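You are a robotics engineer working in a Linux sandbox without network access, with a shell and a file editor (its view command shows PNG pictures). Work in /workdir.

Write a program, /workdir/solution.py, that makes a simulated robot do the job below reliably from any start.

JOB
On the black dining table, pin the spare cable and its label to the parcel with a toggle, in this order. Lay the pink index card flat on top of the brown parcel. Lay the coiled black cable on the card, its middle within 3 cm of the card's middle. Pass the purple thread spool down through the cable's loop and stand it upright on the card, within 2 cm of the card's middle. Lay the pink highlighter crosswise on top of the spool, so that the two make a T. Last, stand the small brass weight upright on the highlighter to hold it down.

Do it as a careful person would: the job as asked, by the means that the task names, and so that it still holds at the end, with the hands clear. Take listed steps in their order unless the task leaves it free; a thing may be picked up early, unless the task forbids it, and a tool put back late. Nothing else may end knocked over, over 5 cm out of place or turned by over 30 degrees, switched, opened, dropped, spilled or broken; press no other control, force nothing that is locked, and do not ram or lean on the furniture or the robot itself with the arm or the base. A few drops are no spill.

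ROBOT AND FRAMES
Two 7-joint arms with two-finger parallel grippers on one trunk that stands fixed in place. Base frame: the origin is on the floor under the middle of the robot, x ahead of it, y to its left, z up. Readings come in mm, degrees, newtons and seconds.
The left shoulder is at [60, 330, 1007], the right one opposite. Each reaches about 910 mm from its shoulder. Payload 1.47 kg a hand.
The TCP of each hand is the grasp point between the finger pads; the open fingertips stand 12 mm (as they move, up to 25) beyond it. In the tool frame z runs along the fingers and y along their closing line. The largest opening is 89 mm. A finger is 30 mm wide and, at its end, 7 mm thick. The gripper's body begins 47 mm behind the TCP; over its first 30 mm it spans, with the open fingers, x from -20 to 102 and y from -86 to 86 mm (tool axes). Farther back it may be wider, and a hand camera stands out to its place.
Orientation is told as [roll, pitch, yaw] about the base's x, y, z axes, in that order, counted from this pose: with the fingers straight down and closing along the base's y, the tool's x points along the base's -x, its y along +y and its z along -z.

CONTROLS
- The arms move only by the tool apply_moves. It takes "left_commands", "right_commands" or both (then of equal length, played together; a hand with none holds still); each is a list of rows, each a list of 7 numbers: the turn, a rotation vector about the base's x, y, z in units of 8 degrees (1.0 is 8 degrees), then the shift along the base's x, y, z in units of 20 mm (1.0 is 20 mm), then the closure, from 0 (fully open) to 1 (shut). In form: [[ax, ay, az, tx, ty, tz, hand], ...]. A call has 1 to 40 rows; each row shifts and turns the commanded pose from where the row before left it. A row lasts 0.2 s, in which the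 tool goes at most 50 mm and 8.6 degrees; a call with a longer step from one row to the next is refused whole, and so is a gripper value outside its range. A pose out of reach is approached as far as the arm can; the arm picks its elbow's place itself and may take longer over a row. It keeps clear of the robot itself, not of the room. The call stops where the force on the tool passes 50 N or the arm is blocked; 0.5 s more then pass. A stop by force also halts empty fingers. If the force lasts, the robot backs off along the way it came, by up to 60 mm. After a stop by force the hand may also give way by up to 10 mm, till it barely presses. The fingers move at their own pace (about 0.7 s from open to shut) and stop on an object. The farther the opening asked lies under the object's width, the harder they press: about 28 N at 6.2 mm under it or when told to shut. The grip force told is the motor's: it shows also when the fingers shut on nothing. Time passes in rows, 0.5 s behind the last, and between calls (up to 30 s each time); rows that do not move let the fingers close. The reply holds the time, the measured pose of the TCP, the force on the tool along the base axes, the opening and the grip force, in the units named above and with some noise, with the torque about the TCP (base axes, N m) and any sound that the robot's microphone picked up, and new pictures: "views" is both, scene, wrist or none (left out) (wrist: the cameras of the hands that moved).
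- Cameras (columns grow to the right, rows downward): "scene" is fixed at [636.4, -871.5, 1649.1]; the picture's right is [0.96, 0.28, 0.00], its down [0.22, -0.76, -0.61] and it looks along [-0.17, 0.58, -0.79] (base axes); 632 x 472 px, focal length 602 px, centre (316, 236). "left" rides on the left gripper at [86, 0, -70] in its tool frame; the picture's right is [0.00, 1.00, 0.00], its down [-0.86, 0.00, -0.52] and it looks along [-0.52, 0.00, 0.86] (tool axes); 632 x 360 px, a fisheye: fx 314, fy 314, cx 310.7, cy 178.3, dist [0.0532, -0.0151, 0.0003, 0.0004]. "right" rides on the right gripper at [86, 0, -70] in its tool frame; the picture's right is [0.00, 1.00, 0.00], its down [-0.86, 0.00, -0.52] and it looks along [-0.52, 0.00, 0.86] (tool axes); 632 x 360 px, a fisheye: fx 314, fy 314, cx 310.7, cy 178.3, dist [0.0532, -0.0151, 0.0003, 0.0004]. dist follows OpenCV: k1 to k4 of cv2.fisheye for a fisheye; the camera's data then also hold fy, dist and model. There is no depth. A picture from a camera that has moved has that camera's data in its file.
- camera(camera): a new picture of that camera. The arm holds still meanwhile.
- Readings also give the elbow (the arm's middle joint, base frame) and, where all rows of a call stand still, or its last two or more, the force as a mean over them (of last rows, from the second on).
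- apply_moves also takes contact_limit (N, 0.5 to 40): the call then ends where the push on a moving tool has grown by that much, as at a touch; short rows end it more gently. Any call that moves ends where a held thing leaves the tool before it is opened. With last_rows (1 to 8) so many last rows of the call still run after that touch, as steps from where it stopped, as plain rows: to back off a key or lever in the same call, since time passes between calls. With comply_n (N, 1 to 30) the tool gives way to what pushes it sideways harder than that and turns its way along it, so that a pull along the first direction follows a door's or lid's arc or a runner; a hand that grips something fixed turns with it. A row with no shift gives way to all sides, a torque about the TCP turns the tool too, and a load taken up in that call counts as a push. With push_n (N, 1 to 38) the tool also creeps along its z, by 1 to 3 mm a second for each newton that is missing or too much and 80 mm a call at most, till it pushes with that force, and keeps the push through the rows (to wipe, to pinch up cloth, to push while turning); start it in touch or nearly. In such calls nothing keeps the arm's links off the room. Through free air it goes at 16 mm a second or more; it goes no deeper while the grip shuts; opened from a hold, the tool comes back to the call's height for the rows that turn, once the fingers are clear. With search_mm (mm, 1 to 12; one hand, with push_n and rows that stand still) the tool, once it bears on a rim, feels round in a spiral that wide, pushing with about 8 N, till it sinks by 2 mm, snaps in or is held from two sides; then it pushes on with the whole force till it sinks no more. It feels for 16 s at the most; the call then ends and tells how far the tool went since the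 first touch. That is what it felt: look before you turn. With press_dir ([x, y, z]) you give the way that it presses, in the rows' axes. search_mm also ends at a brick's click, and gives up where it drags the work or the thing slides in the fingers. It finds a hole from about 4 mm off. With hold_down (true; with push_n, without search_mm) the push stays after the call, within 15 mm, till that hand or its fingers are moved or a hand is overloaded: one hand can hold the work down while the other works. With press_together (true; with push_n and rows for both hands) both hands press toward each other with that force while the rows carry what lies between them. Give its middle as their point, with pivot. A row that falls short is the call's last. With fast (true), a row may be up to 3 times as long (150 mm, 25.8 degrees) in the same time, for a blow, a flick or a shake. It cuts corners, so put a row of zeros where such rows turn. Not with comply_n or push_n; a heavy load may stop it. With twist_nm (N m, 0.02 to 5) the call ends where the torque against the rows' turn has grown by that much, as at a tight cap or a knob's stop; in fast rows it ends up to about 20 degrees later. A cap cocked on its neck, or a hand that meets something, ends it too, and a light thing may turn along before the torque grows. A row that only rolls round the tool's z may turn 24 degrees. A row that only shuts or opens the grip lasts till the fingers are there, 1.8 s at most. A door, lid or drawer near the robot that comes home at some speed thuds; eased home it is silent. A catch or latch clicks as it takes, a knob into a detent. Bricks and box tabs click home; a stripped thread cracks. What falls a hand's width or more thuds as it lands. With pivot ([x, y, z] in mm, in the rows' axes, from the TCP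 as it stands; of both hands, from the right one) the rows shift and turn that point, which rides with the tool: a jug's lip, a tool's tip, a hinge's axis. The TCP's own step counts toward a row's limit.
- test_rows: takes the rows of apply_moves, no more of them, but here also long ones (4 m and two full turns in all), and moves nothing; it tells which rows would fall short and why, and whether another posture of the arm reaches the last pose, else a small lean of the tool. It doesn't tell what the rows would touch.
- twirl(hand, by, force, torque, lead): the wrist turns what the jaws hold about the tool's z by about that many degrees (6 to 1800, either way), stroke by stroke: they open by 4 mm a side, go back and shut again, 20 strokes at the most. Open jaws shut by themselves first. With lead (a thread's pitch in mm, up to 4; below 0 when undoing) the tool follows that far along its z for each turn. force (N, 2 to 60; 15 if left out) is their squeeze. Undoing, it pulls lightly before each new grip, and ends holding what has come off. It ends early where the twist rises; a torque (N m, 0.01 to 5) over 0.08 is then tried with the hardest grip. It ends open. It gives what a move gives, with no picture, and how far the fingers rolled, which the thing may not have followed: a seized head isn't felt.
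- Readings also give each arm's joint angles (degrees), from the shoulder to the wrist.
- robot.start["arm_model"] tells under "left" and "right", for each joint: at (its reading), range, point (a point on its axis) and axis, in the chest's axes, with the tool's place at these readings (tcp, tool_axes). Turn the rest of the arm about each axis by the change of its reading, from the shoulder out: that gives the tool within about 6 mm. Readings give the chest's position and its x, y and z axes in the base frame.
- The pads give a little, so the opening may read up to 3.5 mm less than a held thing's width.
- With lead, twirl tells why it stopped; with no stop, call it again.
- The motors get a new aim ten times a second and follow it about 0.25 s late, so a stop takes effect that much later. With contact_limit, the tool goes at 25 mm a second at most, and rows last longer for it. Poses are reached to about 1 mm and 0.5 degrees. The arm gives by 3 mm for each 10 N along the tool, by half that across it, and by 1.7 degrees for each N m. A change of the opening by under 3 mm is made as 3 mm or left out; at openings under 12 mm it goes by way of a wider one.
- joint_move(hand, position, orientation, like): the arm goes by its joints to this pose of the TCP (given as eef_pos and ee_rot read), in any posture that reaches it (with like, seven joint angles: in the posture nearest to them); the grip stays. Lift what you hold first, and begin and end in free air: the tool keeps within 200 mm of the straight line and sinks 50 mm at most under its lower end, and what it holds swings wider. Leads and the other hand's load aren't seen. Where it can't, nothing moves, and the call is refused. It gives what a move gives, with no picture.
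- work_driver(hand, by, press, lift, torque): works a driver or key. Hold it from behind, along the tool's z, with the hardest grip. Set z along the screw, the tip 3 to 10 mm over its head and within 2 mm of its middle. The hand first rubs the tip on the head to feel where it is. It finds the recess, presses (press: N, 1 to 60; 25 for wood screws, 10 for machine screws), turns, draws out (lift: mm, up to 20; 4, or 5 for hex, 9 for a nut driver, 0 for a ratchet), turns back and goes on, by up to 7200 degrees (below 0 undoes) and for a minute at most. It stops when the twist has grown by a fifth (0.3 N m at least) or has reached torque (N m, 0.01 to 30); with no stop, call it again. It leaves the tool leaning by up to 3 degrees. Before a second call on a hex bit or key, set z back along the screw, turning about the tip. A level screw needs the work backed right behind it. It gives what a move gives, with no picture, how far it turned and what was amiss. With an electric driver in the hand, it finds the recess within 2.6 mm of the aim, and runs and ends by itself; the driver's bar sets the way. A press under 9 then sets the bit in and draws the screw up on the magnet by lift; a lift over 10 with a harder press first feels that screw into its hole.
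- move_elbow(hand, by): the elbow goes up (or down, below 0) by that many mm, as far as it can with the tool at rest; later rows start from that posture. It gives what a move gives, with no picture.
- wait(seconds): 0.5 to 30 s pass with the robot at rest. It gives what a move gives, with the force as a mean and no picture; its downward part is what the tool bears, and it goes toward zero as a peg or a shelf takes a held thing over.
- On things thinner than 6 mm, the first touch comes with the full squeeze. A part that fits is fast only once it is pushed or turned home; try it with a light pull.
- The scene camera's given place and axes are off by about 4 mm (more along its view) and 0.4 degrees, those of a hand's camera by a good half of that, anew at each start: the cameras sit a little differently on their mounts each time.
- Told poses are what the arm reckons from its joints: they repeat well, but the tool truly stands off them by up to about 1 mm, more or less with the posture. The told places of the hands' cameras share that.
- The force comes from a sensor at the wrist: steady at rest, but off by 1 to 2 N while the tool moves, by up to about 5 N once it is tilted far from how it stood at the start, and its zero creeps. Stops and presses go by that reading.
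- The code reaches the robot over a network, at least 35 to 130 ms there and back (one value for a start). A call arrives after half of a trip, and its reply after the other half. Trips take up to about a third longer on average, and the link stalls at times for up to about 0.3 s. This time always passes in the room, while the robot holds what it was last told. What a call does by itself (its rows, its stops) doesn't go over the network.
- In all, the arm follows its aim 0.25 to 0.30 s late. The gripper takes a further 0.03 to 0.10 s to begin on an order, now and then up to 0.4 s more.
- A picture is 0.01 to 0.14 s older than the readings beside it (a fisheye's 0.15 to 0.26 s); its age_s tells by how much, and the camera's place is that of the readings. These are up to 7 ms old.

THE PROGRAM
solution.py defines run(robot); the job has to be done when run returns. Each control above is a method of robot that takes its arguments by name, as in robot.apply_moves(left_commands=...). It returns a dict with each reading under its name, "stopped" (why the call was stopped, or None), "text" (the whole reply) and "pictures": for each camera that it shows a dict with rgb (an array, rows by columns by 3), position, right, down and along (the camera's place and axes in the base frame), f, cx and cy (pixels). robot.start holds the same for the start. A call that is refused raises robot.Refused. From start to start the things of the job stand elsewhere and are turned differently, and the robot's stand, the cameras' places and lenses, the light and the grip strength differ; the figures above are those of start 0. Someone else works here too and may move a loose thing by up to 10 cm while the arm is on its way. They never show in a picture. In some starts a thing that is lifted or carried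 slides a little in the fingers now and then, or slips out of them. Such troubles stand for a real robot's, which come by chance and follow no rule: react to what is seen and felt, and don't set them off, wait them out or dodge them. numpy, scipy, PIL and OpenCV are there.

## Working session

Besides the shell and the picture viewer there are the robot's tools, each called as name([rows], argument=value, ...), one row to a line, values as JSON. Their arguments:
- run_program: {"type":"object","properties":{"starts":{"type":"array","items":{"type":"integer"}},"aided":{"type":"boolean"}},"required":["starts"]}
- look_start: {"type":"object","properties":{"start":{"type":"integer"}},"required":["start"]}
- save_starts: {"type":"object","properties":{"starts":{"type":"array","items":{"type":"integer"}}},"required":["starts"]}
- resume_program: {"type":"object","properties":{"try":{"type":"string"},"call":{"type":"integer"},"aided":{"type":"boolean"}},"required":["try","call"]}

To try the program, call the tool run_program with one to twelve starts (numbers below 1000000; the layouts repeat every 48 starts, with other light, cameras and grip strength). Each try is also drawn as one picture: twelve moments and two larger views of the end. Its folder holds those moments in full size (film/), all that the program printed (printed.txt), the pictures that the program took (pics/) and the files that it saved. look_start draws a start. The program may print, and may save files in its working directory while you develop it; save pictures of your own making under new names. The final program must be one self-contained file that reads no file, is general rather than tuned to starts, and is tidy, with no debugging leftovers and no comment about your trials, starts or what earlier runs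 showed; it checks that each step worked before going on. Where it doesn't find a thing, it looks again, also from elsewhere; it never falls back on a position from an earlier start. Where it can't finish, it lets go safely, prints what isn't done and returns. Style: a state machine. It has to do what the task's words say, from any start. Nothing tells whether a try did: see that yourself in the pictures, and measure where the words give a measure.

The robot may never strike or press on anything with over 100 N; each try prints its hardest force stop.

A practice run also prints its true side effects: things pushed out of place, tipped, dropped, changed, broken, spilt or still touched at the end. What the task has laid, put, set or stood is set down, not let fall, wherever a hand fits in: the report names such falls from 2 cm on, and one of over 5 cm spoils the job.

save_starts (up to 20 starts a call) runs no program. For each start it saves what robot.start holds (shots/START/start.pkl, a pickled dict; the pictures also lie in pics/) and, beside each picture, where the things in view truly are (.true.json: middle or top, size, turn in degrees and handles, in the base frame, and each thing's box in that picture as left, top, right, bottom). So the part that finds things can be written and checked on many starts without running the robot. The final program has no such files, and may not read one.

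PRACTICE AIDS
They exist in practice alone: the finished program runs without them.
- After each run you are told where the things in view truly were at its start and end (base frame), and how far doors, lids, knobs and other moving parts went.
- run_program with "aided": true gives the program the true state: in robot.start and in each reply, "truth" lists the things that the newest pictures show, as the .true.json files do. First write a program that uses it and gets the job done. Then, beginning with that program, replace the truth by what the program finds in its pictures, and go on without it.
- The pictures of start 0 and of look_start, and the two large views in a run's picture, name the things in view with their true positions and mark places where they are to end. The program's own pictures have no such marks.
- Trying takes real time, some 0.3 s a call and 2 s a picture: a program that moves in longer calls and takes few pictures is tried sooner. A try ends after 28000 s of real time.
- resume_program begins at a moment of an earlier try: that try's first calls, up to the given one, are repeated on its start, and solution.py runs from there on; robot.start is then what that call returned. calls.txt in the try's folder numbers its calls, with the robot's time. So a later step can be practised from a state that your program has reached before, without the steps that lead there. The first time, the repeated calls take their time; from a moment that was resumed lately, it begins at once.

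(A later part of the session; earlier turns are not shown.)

```bash
cd /workdir; ls; ls dev; wc -l dev/*.py
```

```text
dev
pics
runs
shots
solution.py
start0
view
__pycache__
_all.py
arm.py
build.py
core.py
data.py
e1.py
e2.py
e3.py
e4.py
e5.py
e6.py
e7.py
e8.py
job.py
lib0.py
m.py
mont.py
plan.py
sight.py
t_close.py
t_plan.py
t_plan2.py
t_survey.py
tables.pkl
tail.py
things.py
x1.py
xlib.py
   853 dev/_all.py
    98 dev/arm.py
    13 dev/build.py
   166 dev/core.py
    13 dev/data.py
    23 dev/e1.py
    28 dev/e2.py
    21 dev/e3.py
    24 dev/e4.py
    19 dev/e5.py
    41 dev/e6.py
    41 dev/e7.py
    44 dev/e8.py
   358 dev/job.py
   122 dev/lib0.py
     9 dev/m.py
    13 dev/mont.py
   332 dev/plan.py
   175 dev/sight.py
    21 dev/t_close.py
    25 dev/t_plan.py
    31 dev/t_plan2.py
    31 dev/t_survey.py
    40 dev/tail.py
   101 dev/things.py
    17 dev/x1.py
    17 dev/xlib.py
  2676 total
```

```bash
cd /workdir/dev; cat core.py things.py
```

```text
import enum
import functools
import itertools
from collections import Counter
from dataclasses import dataclass, replace

import cv2
import numpy as np
from scipy import ndimage, optimize, sparse
from scipy.spatial.transform import Rotation

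# ---------------------------------------------------------------- geometry

UP = np.array([0.0, 0.0, 1.0])
TOOL_AT_REST = np.diag([-1.0, 1.0, -1.0])
SIDES = ("left", "right")


def about(axis, degrees):
    """Rotation matrices about the x, y or z axis (0, 1, 2), for one angle or an array of them."""
    a = np.radians(degrees)
    i, j = (axis + 1) % 3, (axis + 2) % 3
    m = np.zeros(np.shape(a) + (3, 3))
    m[..., axis, axis] = 1
    m[..., i, i] = m[..., j, j] = np.cos(a)
    m[..., j, i], m[..., i, j] = np.sin(a), -np.sin(a)
    return m


def wrap(degrees, period=360.0):
    return (degrees + period / 2) % period - period / 2


def way(degrees):
    """The level unit vector with this heading."""
    return about(2, degrees)[..., 0]


def heading_of(vector):
    return float(np.degrees(np.arctan2(vector[1], vector[0])))


def at_height(point, z):
    return np.array([point[0], point[1], z], float)


def apart(a, b):
    """The distance of two points as seen from above."""
    return float(np.hypot(a[0] - b[0], a[1] - b[1]))


def leaning(heading, lean, roll=0.0):
    """Tool axes with the fingertips swung from straight down toward a heading, the camera ahead of them."""
    return about(2, heading) @ about(1, -lean) @ np.diag([1.0, -1.0, -1.0]) @ about(2, roll)


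class Pose:
    """A frame: its origin p and its axes, the columns of R."""

    def __init__(self, p, R):
        self.p, self.R = np.array(p, float), np.array(R, float)

    def __matmul__(self, other):
        return Pose(self.out(other.p), self.R @ other.R)

    def __add__(self, shift):
        return Pose(self.p + shift, self.R)

    def inverse(self):
        return Pose(-self.R.T @ self.p, self.R.T)

    def out(self, points):
        return np.asarray(points, float) @ self.R.T + self.p

    def into(self, points):
        return (np.asarray(points, float) - self.p) @ self.R

    def turn_to(self, other):
        return Rotation.from_matrix(other.R @ self.R.T).as_rotvec(degrees=True)

    def toward(self, other, share):
        turn = Rotation.from_rotvec(self.turn_to(other) * share, degrees=True).as_matrix()
        return Pose(self.p + (other.p - self.p) * share, turn @ self.R)


# ---------------------------------------------------------------- the robot

OPEN = 89.0
FINGER_HALF_WIDTH, FINGER_THICKNESS = 15.0, 7.0
CAMERA_TILT = 31.0
CAMERA_ON_TOOL = Pose([86.0, 0.0, -70.0], about(1, -CAMERA_TILT) @ about(2, 90))


def tip_reach(gap):
    """How far the fingertips stand beyond the TCP: they ride on links of 55 mm."""
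    return np.sqrt(55.0 ** 2 - (gap / 2 - 9.0) ** 2) - 29.3


def finger_pieces(gap):
    """The corners of the fingers' convex parts, in the tool's frame."""
    sections = [(0, 0, FINGER_THICKNESS), (32, 0, 11), (36, 0, 19), (64, 0, 40), (75, 0, 44)]
    rims = [[(x, gap / 2 + y, tip_reach(gap) - back) for x in (-FINGER_HALF_WIDTH, FINGER_HALF_WIDTH) for y in span]
            for back, *span in sections]
    return [np.array(a + b) * [1, side, 1] for a, b in zip(rims, rims[1:]) for side in (-1, 1)]


def lattice(xs, ys, zs):
    return np.stack(np.meshgrid(xs, ys, zs), -1).reshape(-1, 3).astype(float)


@functools.lru_cache
def hand_points(gap):
    """Points on the hand in the tool's frame, and the room that each of them needs."""
    fingers = np.vstack([np.linspace(*np.split(np.linspace(piece[[0, 1, 4, 5]], piece[[2, 3, 6, 7]], 5), 2, 1), 5)
                        .reshape(-1, 3) for piece in finger_pieces(gap)])
    body = np.vstack([lattice([-20, 20], [-50, -25, 0, 25, 50], [-47]),
                      lattice([-36, 0, 36], [-60, -30, 0, 30, 60], [-77, -110, -150]),
                      lattice([60, 102], [-22, 22], [-47, -75, -105])])
    wrist = lattice([0], [0], [-180, -220, -260])
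    return np.vstack([fingers, body, wrist]), np.repeat([0.0, 8.0, 60.0], [len(fingers), len(body), len(wrist)])


class Chain:
    """Closed-form kinematics of one arm, from the model that the robot tells."""

    def __init__(self, model, chest):
        points, axes = np.array(model["point"]), np.array(model["axis"])
        frame, origins, signs = Pose(np.zeros(3), np.eye(3)), [], []
        for point, axis, reading in zip(points, axes, model["at"]):
            origins.append(frame.out(point))
            signs.append(np.sign((frame.R @ axis).sum()))
            back = Rotation.from_rotvec(-reading * axis / np.linalg.norm(axis), degrees=True).as_matrix()
            frame = frame @ Pose(point - back @ point, back)
        tool = frame @ Pose(model["tcp"], np.transpose(model["tool_axes"]))
        self.signs, self.limits, self.tool_axes = np.array(signs), np.array(model["range"]), np.round(tool.R)
        self.shoulder = origins[1] + chest
        self.upper, self.fore, self.hand = origins[3] - origins[1], origins[5] - origins[3], tool.p - origins[5]

    @property
    def length(self):
        return np.linalg.norm(self.upper) + np.linalg.norm(self.fore)

    def postures(self, pose, slack=8.0):
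        """All postures at a pose, in steps of the last joint: joint angles, elbows and wrists."""
        q7 = np.tile(np.arange(-168.0, 169.0, 4.0), 2)
        hand = pose.R @ self.tool_axes.T @ about(2, -q7)
        wrist = pose.p - hand @ self.hand
        span = wrist - self.shoulder
        a, b, length = np.linalg.norm(self.upper), np.linalg.norm(self.fore), np.linalg.norm(span, axis=1)
        straight = np.arctan2(self.upper[0], self.upper[2]) - np.arctan2(self.fore[0], self.fore[2])
        q4 = np.degrees(straight + np.arccos(np.clip((length ** 2 - a * a - b * b) / (2 * a * b), -1, 1)))
        in_fore, in_hand = about(1, -q4) @ self.upper + self.fore, np.einsum("nij,ni->nj", hand, span)
        sine = -in_hand[:, 1] / in_fore[:, 0]
        q5 = np.degrees(np.arcsin(np.clip(sine, -1, 1)))
        q5[len(q5) // 2:] = wrap(180 - q5[len(q5) // 2:])
        q6 = wrap(np.degrees(np.arctan2(in_fore[:, 0] * np.cos(np.radians(q5)), in_fore[:, 2])
                             - np.arctan2(in_hand[:, 0], in_hand[:, 2])))
        upper = hand @ about(1, -q6) @ about(2, -q5) @ about(1, -q4)
        lean = np.where(upper[:, 0, 2] < 0, -1.0, 1.0)
        q1 = np.degrees(np.arctan2(lean * upper[:, 1, 2], lean * upper[:, 0, 2]))
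        q2 = lean * np.degrees(np.arccos(np.clip(upper[:, 2, 2], -1, 1)))
        q3 = np.degrees(np.arctan2(lean * upper[:, 2, 1], -lean * upper[:, 2, 0]))
        joints = np.stack([q1, q2, q3, q4, q5, q6, q7], 1) * self.signs
        good = ((length < a + b - slack) & (np.abs(sine) < 1)
                & (joints > self.limits[:, 0] + 8).all(1) & (joints < self.limits[:, 1] - 8).all(1))
        return joints[good], (self.shoulder + upper @ self.upper)[good], wrist[good]
# ---------------------------------------------------------------- the things

TABLE_TOP = 740.0


def stroke(a, b):
    """Points along a straight edge, each with the edge's direction."""
    a, b = complex(*a), complex(*b)
    count = max(2, int(abs(b - a) / 3))
    return np.column_stack([a + (b - a) * (np.arange(count) + 0.5) / count, np.full(count, (b - a) / abs(b - a))])


def box(x0, x1, y0, y1):
    corners = [(x0, y0), (x1, y0), (x1, y1), (x0, y1)]
    return np.vstack([stroke(corners[i - 1], corners[i]) for i in range(4)])


def ring(radius):
    spokes = np.exp(2j * np.pi * np.arange(32) / 32)
    return np.column_stack([radius * spokes, 1j * spokes])


@dataclass(frozen=True, eq=False)
class Kind:
    """What a thing looks like from above: its outline lies at `level` over its foot and repeats with `period`."""
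    name: str
    length: float
    width: float
    height: float
    level: float
    period: float = 180.0
    hues: tuple = None
    least_saturation: float = 0.0
    edges: np.ndarray = None
    overhang: float = 0.0

    @property
    def outline(self):
        if self.edges is not None:
            return self.edges
        if not self.period:
            return ring(self.width / 2)
        return box(-self.length / 2, self.length / 2, -self.width / 2, self.width / 2)

    def clearance(self, x, y):
        """The distance from the footprint, below zero inside it."""
        radius = self.width / 2 if self.overhang or not self.period else 0.0
        dx = np.abs(x - self.overhang / 2) - (self.length / 2 - radius)
        dy = np.abs(y) - (self.width / 2 - radius)
        return np.hypot(np.maximum(dx, 0), np.maximum(dy, 0)) + np.minimum(np.maximum(dx, dy), 0) - radius


PINK, TAN, GREEN = (-100.0, 14.0), (18.0, 56.0), (80.0, 170.0)
LOOP_INNER, LOOP_OUTER = 24.5, 35.0
CARD = Kind("index card", 127, 76, 2, 2, hues=PINK, least_saturation=0.04)
PARCEL = Kind("parcel", 120, 80, 35, 35, hues=TAN, least_saturation=0.15)
CABLE = Kind("cable", 121, 70, 14, 8, 360, overhang=51,
             edges=np.vstack([ring(LOOP_INNER + 1), ring(30), ring(LOOP_OUTER - 1),
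                              box(51, 86, 5, 17), box(51, 86, -16.5, -8.5)]))
SPOOL = Kind("spool", 30, 30, 40, 40, 0, TAN, 0.15)
PEN = Kind("highlighter", 123, 17, 16.5, 8.5, hues=PINK, least_saturation=0.04)
WEIGHT = Kind("weight", 19, 19, 27, 19, 0, TAN, 0.35)
MARKER = Kind("green marker", 135, 20, 20, 10, hues=GREEN, least_saturation=0.2)


@dataclass
class Thing:
    """A thing at its place; the frame's origin is the middle of its foot, for the cable that of its loop."""
    kind: Kind
    pose: Pose
    match: float = 1.0

    @property
    def p(self):
        return self.pose.p

    @property
    def yaw(self):
        return heading_of(self.pose.R[:, 0])

    @property
    def top(self):
        return self.p[2] + self.kind.height

    @property
    def hull(self):
        rim = self.kind.outline[:, 0]
        return self.pose.out([(spot.real, spot.imag, z) for z in (0, self.kind.height) for spot in rim])

    def clearance(self, points):
        local = self.pose.into(points)
        return self.kind.clearance(local[..., 0], local[..., 1])

    def distance(self, points):
        over = np.asarray(points)[..., 2] - self.top
        aside = self.clearance(points)
        return np.where((over > 0) & (aside > 0), np.hypot(over, aside), np.maximum(over, aside))


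def standing(kind, foot, yaw=0.0, match=1.0):
    return Thing(kind, Pose(foot, about(2, yaw)), match)
```

```bash
cd /workdir/dev; cat sight.py arm.py
```

```text
# ---------------------------------------------------------------- pictures

class View:
    """One picture of a hand's camera, and the part of it that the fingers leave free."""

    def __init__(self, picture, gap, load=None):
        self.data = picture
        self.rgb = np.asarray(picture["rgb"], np.float32)
        self.pose = Pose(picture["position"], np.column_stack([picture[k] for k in ("right", "down", "along")]))
        self.tool = self.pose @ CAMERA_ON_TOOL.inverse()
        self.free = np.ones(self.rgb.shape[:2], np.float32)
        for piece in finger_pieces(gap) + ([load.hull] if load else []):
            cv2.fillConvexPoly(self.free, cv2.convexHull(self.pixels(self.tool.out(piece))).astype(np.int32), 0)
        self.free = cv2.erode(self.free, np.ones((11, 11)))

    def pixels(self, points):
        c = self.data
        x, y, z = np.moveaxis(self.pose.into(points), -1, 0)
        r = np.hypot(x, y) + 1e-9
        angle = np.arctan2(r, z)
        scale = angle * np.polyval([*c["dist"][::-1], 1.0], angle ** 2) / r
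        return np.stack([c["cx"] + c["f"] * x * scale, c["cy"] + c["fy"] * y * scale], -1).astype(np.float32)

    def sample(self, grid):
        """The colours at a grid of points, and whether they are in sight."""
        at = self.pixels(grid)
        return (cv2.remap(self.rgb, at, None, cv2.INTER_LINEAR, borderMode=cv2.BORDER_REPLICATE),
                cv2.remap(self.free, at, None, cv2.INTER_NEAREST))


def blurred(image, sigma):
    return cv2.GaussianBlur(image, (0, 0), sigma)


class Patch:
    """A level square as several views show it together: its colours, and the edges by their doubled angle."""

    def __init__(self, views, middle, reach, step):
        count = int(np.ceil(reach / step))
        axis = np.arange(-count, count + 1) * step
        self.middle, self.step, self.count = np.array(middle, float), step, count
        self.grid = self.middle + np.stack(np.meshgrid(axis, axis, [0.0]), -1)[:, :, 0]
        self.rgb, self.edges, self.strength, total = 0.0, 0.0, 0.0, 1e-9
        for view in views:
            rgb, free = view.sample(self.grid)
            tone = blurred(16 * np.sqrt(rgb + 4), 0.8)
            gy, gx = np.gradient(tone, axis=(0, 1))
            slope = gx + 1j * gy
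            edges, power = -(slope ** 2).mean(-1), (np.abs(slope) ** 2).mean(-1)
            glare = cv2.medianBlur(rgb.mean(-1).astype(np.uint8), 2 * int(60 / step) + 1) if len(views) > 1 else 0
            steepness = (view.pose.p[2] - self.middle[2]) / np.linalg.norm(self.grid - view.pose.p, axis=-1)
            weight = free * steepness ** 4 / (1 + (glare / 90.0) ** 4)
            self.rgb = self.rgb + weight[..., None] * rgb
            self.edges = self.edges + weight * edges / (power + EDGE_FLOOR ** 2)
            self.strength = self.strength + weight * edges / np.sqrt(power + EDGE_FLOOR ** 2)
            total = total + weight
        self.rgb = (self.rgb / total[..., None]).astype(np.float32)
        self.edges, self.strength = self.edges / total, self.strength / total

    def read(self, image, spots):
        """An image's values at spots given as x + iy."""
        at = (spots - complex(*self.middle[:2])) / self.step + self.count * (1 + 1j)
        return ndimage.map_coordinates(image, [at.imag, at.real], order=1)

    def likeness(self, kind):
        """Where the colour is that of this kind of thing."""
        hue, saturation, value = cv2.split(cv2.cvtColor(self.rgb / 255, cv2.COLOR_RGB2HSV))
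        low, high = kind.hues
        return (((hue - low) % 360 < high - low) & (saturation > kind.least_saturation) & (value > 0.3)).astype(np.float32)


EDGE_FLOOR = 4.0


def scan(patch, kind, yaws):
    """For each point of the patch the best match of the outline and colour there, and the yaw that gives it."""
    size = int(np.ceil(np.abs(kind.outline[:, 0]).max() / patch.step)) + 1
    axis = np.arange(-size, size + 1) * patch.step
    spots = axis + 1j * axis[:, None]
    parts = [blurred(part.astype(np.float32), 0.8) for part in (patch.edges.real, patch.edges.imag)]
    colour = patch.likeness(kind) if kind.hues else None
    scores = []
    for turn in np.exp(1j * np.radians(yaws)):
        points, directions = (kind.outline * turn).T
        stamp = np.zeros(spots.shape, np.complex64)
        at = points / patch.step + size * (1 + 1j)
        np.add.at(stamp, (np.rint(at.imag).astype(int), np.rint(at.real).astype(int)), directions ** 2 / len(at))
        score = sum(cv2.filter2D(part, -1, mask.copy(), borderType=cv2.BORDER_CONSTANT)
                    for part, mask in zip(parts, (stamp.real, stamp.imag)))
        if kind.hues:
            inside = (kind.clearance((spots / turn).real, (spots / turn).imag) < -2).astype(np.float32)
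            score *= np.minimum(1, 0.1 + 3 * cv2.filter2D(colour, -1, inside / inside.sum()))
        scores.append(score)
    return np.max(scores, 0), np.asarray(yaws)[np.argmax(scores, 0)]


def fit(patch, kind, spot, yaw):
    """The outline moved on to the strongest edges nearby."""
    lever = np.abs(kind.outline[:, 0]).max()

    def response(image, change):
        turn = np.exp(1j * (np.radians(yaw) + (change[2] / lever if kind.period else 0)))
        points, directions = (kind.outline * turn).T
        return (patch.read(image, points + complex(spot[0] + change[0], spot[1] + change[1])) / directions ** 2).real.mean()

    start = np.vstack([np.zeros(3), np.eye(3) * patch.step])
    best = optimize.minimize(lambda change: -response(patch.strength, change), start[0], method="Nelder-Mead",
                             options=dict(initial_simplex=start, xatol=0.03, fatol=1e-3)).x
    foot = [spot[0] + best[0], spot[1] + best[1], patch.middle[2] - kind.level]
    return standing(kind, foot, yaw + np.degrees(best[2] / lever) * bool(kind.period), response(patch.edges, best))


def search(views, kind, foot, reach, step, allowed=None, yaw=0.0, swing=None):
    """The best match for a thing whose foot is within reach of this one."""
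    lever = np.abs(kind.outline[:, 0]).max()
    patch = Patch(views, foot + UP * kind.level, reach + lever + 4 * step, step)
    swing = min(swing or 180.0, kind.period / 2)
    yaws = yaw + np.linspace(-swing, swing, 1 + 2 * int(np.ceil(np.radians(swing) * lever / (3 * step))))
    score, best_yaw = scan(patch, kind, yaws)
    score *= np.linalg.norm(patch.grid - patch.middle, axis=-1) <= reach
    if allowed:
        score *= allowed(patch.grid)
    peak = np.unravel_index(score.argmax(), score.shape)
    thing = fit(patch, kind, patch.grid[peak], best_yaw[peak])
    thing.match = score[peak]
    return thing


def rim_line(patch, start, outward, length, span):
    """The table's rim as a point and an outward heading: the line, `span` about this one, with wood floor beyond it."""
    red, _, blue = cv2.split(patch.rgb)
    warmth = (red - blue) / (red + blue + 40)
    shifts, turns = np.arange(-span[0], span[0], patch.step / 2), np.arange(-span[1], span[1] + 0.1, 0.25)
    normal = np.exp(1j * np.radians(outward + turns))[:, None, None]
    line = complex(*start[:2]) + normal * (shifts[:, None] + 1j * np.arange(-length / 2, length / 2, 4.0))
    step_up = patch.read(warmth, line + 3 * patch.step * normal) - patch.read(warmth, line - 3 * patch.step * normal)
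    edge = (patch.read(patch.strength, line) / -normal ** 2).real
    score = np.clip(step_up, -0.2, 0.2).mean(-1) * np.maximum(edge.mean(-1), 0)
    i, j = np.unravel_index(score.argmax(), score.shape)
    return np.asarray(start) + way(outward + turns[i]) * shifts[j], outward + turns[i], score[i, j]


class Table:
    """The table's top, by its near, right and left rims; each rim is a frame with x pointing off the table."""

    def __init__(self, views):
        patch = Patch(views, [420, 0, TABLE_TOP], 750, 2.5)
        point, outward, *scores = rim_line(patch, [420, 0, TABLE_TOP], 180, 500, (230, 12))
        self.rims = [Pose(point, about(2, outward))]
        for side in (1, -1):
            start = self.rims[0].out([-70, side * 470, 0])
            point, _, score = rim_line(patch, start, outward + side * 90, 110, (220, 0))
            self.rims.append(Pose(point, about(2, outward + side * 90)))
            scores.append(score)
        self.match = min(scores)
        self.front = Pose((self.rims[1].p + self.rims[2].p) / 2 + way(outward) * 70, about(2, outward + 180))

    def clearance(self, points):
        """How far points are beyond the rim, below zero over the table."""
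        beyond = np.stack([rim.into(points)[..., 0] for rim in self.rims])
        return np.linalg.norm(np.maximum(beyond, 0), axis=0) + np.minimum(beyond.max(0), 0)

    def depth(self, points):
        """How far points are behind the near rim."""
        return self.front.into(points)[..., 0]

    def refine(self, view, point):
        """Measures anew, in a close view, each rim that runs near this point."""
        for i, rim in enumerate(self.rims):
            inside, along, _ = rim.into(point)
            if -inside < 110:
                start, outward = rim.out([0, along, 0]), heading_of(rim.R[:, 0])
                start, _, match = rim_line(Patch([view], start, 150, 1.0), start, outward, 280, (14, 0))
                if match > 0.2:
                    self.rims[i] = Pose(start, rim.R)
# ---------------------------------------------------------------- moving an arm

class Trouble(Exception):
    """A step did not go as it should."""


class Arm:
    """One arm with its hand and camera; `load` is what it holds, in the tool's frame."""

    def __init__(self, robot, side):
        self.robot, self.side = robot, side
        self.chain = Chain(robot.start["arm_model"][side], robot.start["chest position"])
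        self.closure, self.load, self.parked, self.camera_error = 0.0, None, False, 0.0
        self.note(robot.start)

    def note(self, reply):
        position, angles, self.gap, self.joints = (
            np.array(reply[f"{self.side}_{name}"], float) for name in ("eef_pos", "ee_rot", "finger_gap", "joint angles"))
        self.pose = Pose(position, Rotation.from_euler("xyz", angles, degrees=True).as_matrix() @ TOOL_AT_REST)
        return reply.get("stopped")

    def bearing(self, point):
        return heading_of(point - self.chain.shoulder)

    def outermost(self, pose):
        """Points on the hand and its load at a pose."""
        points = hand_points(round(float(self.gap)))[0]
        return pose.out(np.vstack([points, self.load.hull]) if self.load else points)

    def rows(self, poses, step, turn=8.0):
        rows = []
        for last, pose in zip([self.pose, *poses], poses):
            swing, shift = last.turn_to(pose), pose.p - last.p
            count = max(1, int(np.ceil(max(np.linalg.norm(shift) / step, np.linalg.norm(swing) / turn))))
            rows += [[*(swing / count / 8).tolist(), *(shift / count / 20).tolist(), self.closure]] * count
        return rows

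    def play(self, rows, **options):
        """Plays rows and tells why they were stopped, if they were."""
        self.parked = False
        for first in range(0, len(rows), 40):
            stopped = self.note(self.robot.apply_moves(**{f"{self.side}_commands": rows[first:first + 40]}, **options))
            if stopped:
                return stopped
        return None

    def can_follow(self, poses):
        reply = self.robot.test_rows(**{f"{self.side}_commands": self.rows(poses, 200, 30)})
        return "fall short" not in reply["text"]

    def move(self, *poses, step=40.0, turn=8.0, **options):
        stopped = self.play(self.rows(poses, step, turn), **options)
        if stopped:
            raise Trouble(f"the {self.side} arm was stopped: {stopped}")
        if np.linalg.norm(self.pose.p - poses[-1].p) > 12:
            raise Trouble(f"the {self.side} arm fell short")

    def settle(self, pose):
        """Takes out what a move has left over."""
        for _ in range(2):
            if np.linalg.norm(self.pose.p - pose.p) > 1.0 or np.linalg.norm(self.pose.turn_to(pose)) > 0.6:
                self.move(pose, step=10)

    def swing(self, pose, posture):
        """Goes to a pose by the joints, ending near a given posture."""
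        self.parked = False
        angles = Rotation.from_matrix(pose.R @ TOOL_AT_REST).as_euler("xyz", degrees=True)
        stopped = self.note(self.robot.joint_move(hand=self.side, position=pose.p.tolist(),
                                                  orientation=angles.tolist(), like=posture.tolist()))
        if stopped:
            raise Trouble(f"the {self.side} arm was stopped: {stopped}")

    def feel_down(self, pose, beyond=4.0, limit=1.2):
        """Sinks gently toward a pose, keeping right above it; tells how far over it something was touched."""
        touches = 0
        while self.pose.p[2] > pose.p[2] - beyond:
            start = self.pose.p[2]
            drop = 2.0 if start - pose.p[2] < 6 else 4.0
            lower = Pose(at_height(pose.p, start - drop), pose.R)
            if self.play(self.rows([lower], drop / 4 + 0.05), contact_limit=limit):
                touches += 1
                if self.pose.p[2] - pose.p[2] < 2.0 or touches > 1 and start - self.pose.p[2] < 1.5:
                    return self.pose.p[2] - pose.p[2]
            elif start - self.pose.p[2] < 0.3:
                raise Trouble(f"the {self.side} arm does not get any lower")
        return None

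    def set_gap(self, gap):
        self.closure = float(np.clip(1 - gap / OPEN, 0, 1))
        self.play([[0.0] * 6 + [self.closure]])

    def look(self):
        picture = dict(self.robot.camera(camera=self.side)["pictures"][self.side])
        picture["position"] = np.array(picture["position"]) - self.camera_error * np.array(picture["right"])
        return View(picture, float(self.gap))

    def holds(self, grip):
        return abs(self.gap - grip.width) < min(4.0, 0.6 * grip.width)
```

```bash
cd /workdir/dev; cat plan.py
```

```text
# ---------------------------------------------------------------- planning

BEAM_FRONT, BEAM_HALF_LENGTH = 170.0, 450.0
LAMP_DEPTH, LAMP_HEADROOM, CHAIR_DEPTH = 550.0, 215.0, 260.0
LEANS = (31.0, 20.0, 42.0, 52.0)
HOVER = 22.0


@dataclass(frozen=True)
class Grip:
    """The openings before, in and after a hold, and the heights of the pads' lowest corner and middle on the thing."""
    opening: float
    width: float
    squeeze: float
    release: float
    low: float
    middle: float


GRIPS = {CARD: Grip(26, 2, 0, 26, 0, 0), CABLE: Grip(34, 14, 5, 27, 2, 13), SPOOL: Grip(52, 29.5, 24, 40, 19, 33),
         PEN: Grip(40, 16, 11, 24, 1.5, 8.5), WEIGHT: Grip(40, 19, 14, 25, 3, 12)}


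class Scene:
    """The table and the things known to be on it."""

    def __init__(self, table):
        self.table, self.things = table, {}

    def free_space(self, points):
        """The distance of points from the table, the robot's beam, the lamp far back and the chairs at the sides."""
        over, beyond, depth = points[..., 2] - TABLE_TOP, self.table.clearance(points), self.table.depth(points)
        beam = np.maximum(points[..., 0] - BEAM_FRONT, np.abs(points[..., 1]) - BEAM_HALF_LENGTH)
        return np.min([np.maximum(over, beyond), np.maximum(over, beam),
                       np.maximum(LAMP_DEPTH - depth, LAMP_HEADROOM - over),
                       np.max([CHAIR_DEPTH - depth, 100 - beyond, over - 250], 0)], 0)

    def room(self, pose, gap, apart_from=()):
        """How close the hand at this pose comes to the things."""
        points, needs = hand_points(gap)
        points = pose.out(points)
        return min([(thing.distance(points) - needs).min() for kind, thing in self.things.items()
                    if kind not in apart_from and apart(thing.p, pose.p) < 350], default=np.inf)

    def posture(self, arm, pose, gap):
        """The cost of an arm's easiest posture at a pose, and that posture; the cost is infinite where there is none."""
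        points, needs = hand_points(gap)
        if (self.free_space(pose.out(points)) < needs).any():
            return np.inf, None
        joints, elbows, wrists = arm.chain.postures(pose)
        links = np.stack([wrists, (wrists + elbows) / 2, elbows])
        stretch = np.linalg.norm(wrists - arm.chain.shoulder, axis=1) - arm.chain.length
        costs = (1300 - elbows[:, 2]) / 8 + np.abs(joints) @ [0, 0, 0.15, 0, 0.15, 0, 0.1] + np.maximum(stretch + 40, 0)
        costs[(self.free_space(links) < 70).any(0) | (wrists[:, 0] < 120)] = np.inf
        return (costs.min(), joints[costs.argmin()]) if np.isfinite(costs).any() else (np.inf, None)

    def cost(self, arm, poses, gap, apart_from=()):
        """What it costs to take an arm through these poses: more where it is stretched or near other things."""
        room = min(self.room(pose, gap, apart_from) for pose in poses)
        if room < 3:
            return np.inf
        return max(self.posture(arm, pose, gap)[0] for pose in poses) + 4 * max(0, 14 - room)

    def headroom(self, points):
        """How far these points have to rise to pass over everything near them."""
        rises = [TABLE_TOP + SPOOL.height + 8 - points[:, 2].min()]
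        for thing in self.things.values():
            near = thing.clearance(points) < 25
            rises += [thing.top + 12 - points[near, 2].min()] if near.any() else []
        return max(rises)

    def viewpoint(self, arms, point, distance=240.0, turned=0.0):
        """An arm and a pose from which it sees a point ahead of its fingers, and as nearly from above as may be."""
        options = []
        for arm, lean, aside in itertools.product(arms, (25, 31, 40, 50, 60), (0, -30, 30)):
            heading = arm.bearing(point) + turned + aside
            eye = point - distance * leaning(heading, lean - CAMERA_TILT + 12)[:, 2]
            pose = with_camera_at(eye, heading, lean)
            cost = self.posture(arm, pose, OPEN)[0] + 2 * abs(lean - 25) + abs(aside) / 3 + 25 * arm.parked
            options.append((cost, arm, pose))
        return cheapest(options)

    def free_spots(self, kind):
        """Places on the table with room around them for a thing and for the hand."""
        spots = self.table.front.out(lattice(np.arange(70, 420, 35), np.arange(-350, 351, 35), [0]))
        room = np.min([thing.clearance(spots) for other, thing in self.things.items() if other is not kind], 0)
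        return spots[room > 45 + (kind.length + kind.overhang) / 2]


def with_camera_at(eye, heading, lean):
    return Pose(eye - leaning(heading, lean) @ CAMERA_ON_TOOL.p, leaning(heading, lean))


def cheapest(options):
    """Of options that begin with their cost the rest of the best one, or None if none is possible."""
    best = min(options, key=lambda option: option[0], default=(np.inf,))
    return best[1:] if np.isfinite(best[0]) else None


def pad_pose(heading, lean, grip):
    """The tool's pose that centres its pads on the upright line through the origin."""
    axes, rise, angle = leaning(heading, lean), grip.middle - grip.low, np.radians(abs(lean))
    back = rise * np.tan(angle)
    ahead = min(rise / np.tan(angle), 2 * FINGER_HALF_WIDTH / np.cos(angle) - back)
    corner = axes @ [-FINGER_HALF_WIDTH * np.sign(lean), 0, tip_reach(grip.width)]
    return Pose(UP * grip.low - way(heading) * np.sign(lean) * (ahead - back) / 2 - corner, axes)


def holds(kind, lean):
    """The tool's poses on a thing, in its frame: along the pen, round a spool or weight, on the cable's loop."""
    grip = GRIPS[kind]
    if kind is CABLE:
        return [pad_pose(angle + side, lean, grip) + way(angle) * 27
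                for angle in range(60, 226, 15) for side in (-90, 90)]
    return [pad_pose(heading, lean, grip) for heading in range(0, 360, 180 if kind is PEN else 15)]


def tool_heading(pose):
    return heading_of(pose.R[:, 1]) + 90


def plan_carry(scene, arms, thing, goals, leans=LEANS):
    """An arm and a hold that take a thing to one of its goals, and that goal.

    goals(arm, hold) gives the thing's possible poses, each after a cost of its own.
    """
    grip, options = GRIPS[thing.kind], []
    for arm, lean in itertools.product(arms, leans):
        picks = []
        for hold in holds(thing.kind, lean):
            pose = thing.pose @ hold
            aside = abs(wrap(tool_heading(pose) - arm.bearing(pose.p)))
            if aside < 115:
                picks.append((scene.cost(arm, [pose, pose + UP * 50], grip.opening, [thing.kind]) + aside / 5, hold))
        for pick_cost, hold in sorted(picks, key=lambda pick: pick[0])[:6 if thing.kind is CABLE else 1]:
            for goal_cost, goal in goals(arm, hold) if np.isfinite(pick_cost) else []:
                pose = goal @ hold
                cost = max(scene.posture(arm, at, grip.release)[0] for at in (pose, pose + UP * 40))
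                options.append((pick_cost + goal_cost + cost + abs(lean - CAMERA_TILT) / 2, arm, hold, goal))
    return cheapest(options)


def facing(arm, hold, point, asides=range(-60, 61, 15)):
    """Poses of a held thing at a point, with the hand about in line with its arm, and what that costs."""
    return [(abs(aside) / 5, Pose(point, about(2, arm.bearing(point) + aside - tool_heading(hold)))) for aside in asides]


# ---------------------------------------------------------------- planning for the card

BITE, PINCH_BACK = 15.0, 40.0
SLIDE_GAP, SLIDE_PUSH = 40, 8.0


@dataclass(frozen=True)
class Pinch:
    """A level hold on one side of the card, counted in quarter turns, off that side's middle and askew to it."""
    side: int
    offset: float
    roll: float
    skew: float = 0.0

    @property
    def depth(self):
        return (CARD.length, CARD.width)[self.side % 2]

    @property
    def frame(self):
        """In the card's frame: x leads from the held side across the card."""
        return Pose(np.zeros(3), about(2, 90 * self.side))

    @property
    def hold(self):
        tip = np.array([BITE - self.depth / 2, self.offset, CARD.height / 2])
        return self.frame @ Pose(tip - way(self.skew) * tip_reach(CARD.height), leaning(self.skew, 90, self.roll))

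    def approach(self, card):
        """The tool's poses at a card: above, before and on its side."""
        pose = card @ self.hold
        before = pose + pose.R[:, 2] * -PINCH_BACK
        return [before + UP * 130, before, pose]

    def laying(self, card, parcel, pitch):
        """The tool's poses that lay the card: its far side is set on the parcel, and the near one let down on a finger."""
        frame, gap, slope = card @ self.frame, GRIPS[CARD].release, np.radians(pitch)
        line = frame.out(lattice(np.arange(0, self.depth / 2), [0], [0]))
        foot = apart(line[parcel.clearance(line) < -16][-1], frame.p)
        tipped = frame @ Pose([foot, 0, 0], about(1, pitch)) @ Pose([-self.depth / 2, 0, 0], np.eye(3))
        touch = tipped @ self.frame.inverse() @ self.hold
        resting = tipped.out([-self.depth / 2, 0, CARD.height / 2 - gap / 2])
        lowest = 2.5 + FINGER_THICKNESS * np.cos(slope) + (BITE + FINGER_HALF_WIDTH * abs(np.radians(self.skew))) * np.sin(slope)
        heights = np.linspace(resting[2] - frame.p[2], lowest, 4)[1:]
        feet = (foot, foot, self.depth / 2)
        arc = [touch + (frame.out([x - np.sqrt(self.depth ** 2 - z ** 2), 0, z]) - resting) for x, z in zip(feet, heights)]
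        return [touch, *arc, arc[-1] + frame.R[:, 0] * -(BITE + 15)]


def pinches(skews):
    return [Pinch(side, share * ((CARD.width, CARD.length)[side % 2] / 2 - 20), roll, skew)
            for side in range(4) for share in (0, -0.5, 0.5, -1, 1) for roll in (-90, 90) for skew in skews]


def plan_laying(scene, arm, pinch):
    """The cost, the turn of the card against the parcel and the pitch with which a pinched card is best laid."""
    parcel, options = scene.things[PARCEL], [(np.inf, 0, 0)]
    for turn, pitch in itertools.product(range(0, 360, 30), (45, 36)):
        card = parcel.pose @ Pose(UP * PARCEL.height, about(2, turn))
        aside = abs(wrap(parcel.yaw + turn + 90 * pinch.side - arm.bearing(parcel.p)))
        if aside < 100:
            touch, *_, away = pinch.laying(card, parcel, pitch)
            askew = 0 if turn % 180 == 0 else 40 if turn % 90 == 0 else 70
            cost = scene.cost(arm, [touch + UP * HOVER, away], GRIPS[CARD].release, [CARD, PARCEL])
            options.append((cost + askew + aside / 4 + 45 - pitch, turn, pitch))
    return min(options)


class CardPlanner:
    """Finds how to pinch the card where it overhangs the table, or else how to slide it to such a place."""
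    CELL, TURN = 10.0, 15.0

    def __init__(self, scene, arms):
        self.scene, self.arms, self.card = scene, arms, scene.things[CARD]
        self.laying = functools.lru_cache(None)(lambda arm, pinch: plan_laying(scene, arm, pinch)[0])

    def finger_room(self, card, pinch):
        corners = [[x, 0, tip_reach(CARD.height)] for x in (-FINGER_HALF_WIDTH, FINGER_HALF_WIDTH)]
        return self.scene.table.clearance((card @ pinch.hold).out(corners)).min()

    def pinch_cost(self, arm, card, pinch):
        cost = self.scene.cost(arm, pinch.approach(card), GRIPS[CARD].opening, [CARD])
        if np.isfinite(cost):
            cost += self.laying(arm, replace(pinch, offset=0.0)) + abs(pinch.offset) / 2 + 3 * abs(pinch.skew)
        return cost

    def pinch_here(self):
        """An arm and a pinch for the card as it lies."""
        rooms = [(self.finger_room(self.card.pose, pinch), pinch) for pinch in pinches((0, -8, 8, -16, 16))]
        return cheapest((self.pinch_cost(arm, self.card.pose, pinch) + 5 * max(0, 8 - room), arm, pinch)
                        for room, pinch in rooms if room > 4.5 for arm in self.arms)

    def rim_places(self):
        """Poses of the card at the near and right rims that leave room for a pinch, with their own costs."""
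        table = self.scene.table
        for rim, turn, pinch in itertools.product(table.rims[:2], np.arange(-90, 90, self.TURN), pinches([0])):
            card = Pose(rim.p, about(2, self.card.yaw + turn))
            tool = card @ pinch.hold
            if tool.R[:, 2] @ rim.R[:, 0] > -0.3:
                continue
            inset = min(rim.into(tool.out([x, 0, tip_reach(CARD.height)]))[0]
                        for x in (-FINGER_HALF_WIDTH, FINGER_HALF_WIDTH)) - 10
            for along in np.arange(-450, 451, 30):
                place = card + rim.R @ [-inset, along, 0]
                support = -table.clearance(place.p)
                if support > 12 and inset > 12 and table.depth(place.p) < CHAIR_DEPTH - 40:
                    yield 3 * max(0, 26 - support) + abs(pinch.offset) / 2, place, pinch

    def chart(self):
        """The card's poses on a grid about its present one, and its distance from other things at each of them."""
        table = self.scene.table
        depth, across, _ = table.front.into(self.card.p)
        xs, ys = (np.arange(low + (start - low) % self.CELL, high, self.CELL)
                  for low, high, start in ((0, max(depth + 60, 450), depth), (-450, 450, across)))
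        spots = table.front.out(np.stack(np.meshgrid(xs, ys, [0.0], indexing="ij"), -1)[:, :, 0])
        yaws = self.card.yaw + np.arange(-90, 90, self.TURN)
        rooms = {}
        for kind, thing in self.scene.things.items():
            if kind is not CARD:
                rim = thing.hull[:len(kind.outline):2, :2] @ [1, 1j]
                local = (rim - (spots[..., :2] @ [1, 1j])[..., None, None]) * np.exp(-1j * np.radians(yaws))[:, None]
                rooms[kind] = CARD.clearance(local.real, local.imag).min(-1)
        return spots, yaws, rooms

    def slide(self):
        """The card's pose after the next slide, and the thing that is in the way of it, if any."""
        spots, yaws, rooms = self.chart()
        tolls = 1 + sum(np.clip(22 - room, 0, 18) / 6 + (room < 4) * (40 if kind in GRIPS else 4000)
                        for kind, room in rooms.items())
        tolls += 4000 * (self.scene.table.clearance(spots) > -8)[..., None]
        nodes = np.arange(tolls.size).reshape(tolls.shape)
        links = [(nodes[:-1], nodes[1:], 1), (nodes[:, :-1], nodes[:, 1:], 1), (nodes[:-1, :-1], nodes[1:, 1:], 1.41),
                 (nodes[1:, :-1], nodes[:-1, 1:], 1.41), (nodes, np.roll(nodes, 1, 2), 6)]
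        a, b, lengths = (np.concatenate(parts) for parts in zip(*[
            (a.ravel(), b.ravel(), np.full(a.size, length)) for a, b, length in links]))
        graph = sparse.csr_matrix((lengths * (tolls.flat[a] + tolls.flat[b]), (a, b)), (nodes.size, nodes.size))

        def node_of(pose):
            i, j = np.unravel_index(np.linalg.norm(spots - at_height(pose.p, TABLE_TOP), axis=-1).argmin(), spots.shape[:2])
            return nodes[i, j, np.abs(wrap(yaws - heading_of(pose.R[:, 0]), 180)).argmin()]

        costs, before = sparse.csgraph.dijkstra(graph, False, node_of(self.card.pose), True)
        best, goal = np.inf, None
        for cost, place, pinch in sorted(((cost + costs[node_of(place)], place, pinch)
                                          for cost, place, pinch in self.rim_places()), key=lambda option: option[0]):
            if cost + 120 > best:
                break
            cost += min(self.pinch_cost(arm, place, pinch) for arm in self.arms)
            if cost < best:
                best, goal = cost, place
        if goal is None:
            raise Trouble("there is no place at the table's rim to take the card from")
        path = [node_of(goal)]
        while before[path[0]] >= 0:
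            path.insert(0, before[path[0]])
        poses = [Pose(spots[i, j], about(2, yaws[k])) for i, j, k in zip(*np.unravel_index(path, nodes.shape))][1:-1] + [goal]
        least = {kind: room.flat[path].min() for kind, room in rooms.items()}
        blockers = [kind for kind, room in rooms.items() if least[kind] < min(4, room.flat[path[0]]) and kind in GRIPS]
        self.debug = dict(best=best, goal=goal, poses=poses, least=least)
        return self.straight_leg(poses, least), blockers

    def straight_leg(self, poses, least):
        """The last of the path's poses that the card gets to in one straight slide, with no less room than the path."""
        for pose in poses[::-1]:
            turn = wrap(heading_of(pose.R[:, 0]) - self.card.yaw, 180)
            end = Pose(pose.p, about(2, self.card.yaw + turn))
            steps = [Thing(CARD, self.card.pose.toward(end, share)) for share in np.linspace(0.1, 1, 16)]
            if pose is poses[0] or apart(pose.p, self.card.p) < 220 and all(
                    step.clearance(self.scene.things[kind].hull).min() > min(room, 16) - 2
                    for kind, room in least.items() for step in steps):
                return end


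def plan_slide(scene, arms, card, end):
    """An arm and its poses on the card at the start and the end of a slide."""
    options = []
    for arm, lean, aside in itertools.product(arms, (8, 20, 32, 45), range(-45, 46, 15)):
        middle = card.pose.toward(end, 0.5)
        axes = leaning(arm.bearing(middle.p) + aside, lean)
        corner = axes @ [-FINGER_HALF_WIDTH, 0, tip_reach(SLIDE_GAP)]
        hold = middle.inverse() @ Pose(middle.p + UP * CARD.height - corner, axes)
        poses = [card.pose @ hold, middle @ hold, end @ hold]
        cost = scene.cost(arm, poses + [poses[0] + UP * 50, poses[2] + UP * 50], SLIDE_GAP, [CARD])
        options.append((cost + lean / 2 + abs(aside) / 5 + 20 * arm.parked, arm, hold))
    return cheapest(options)
```

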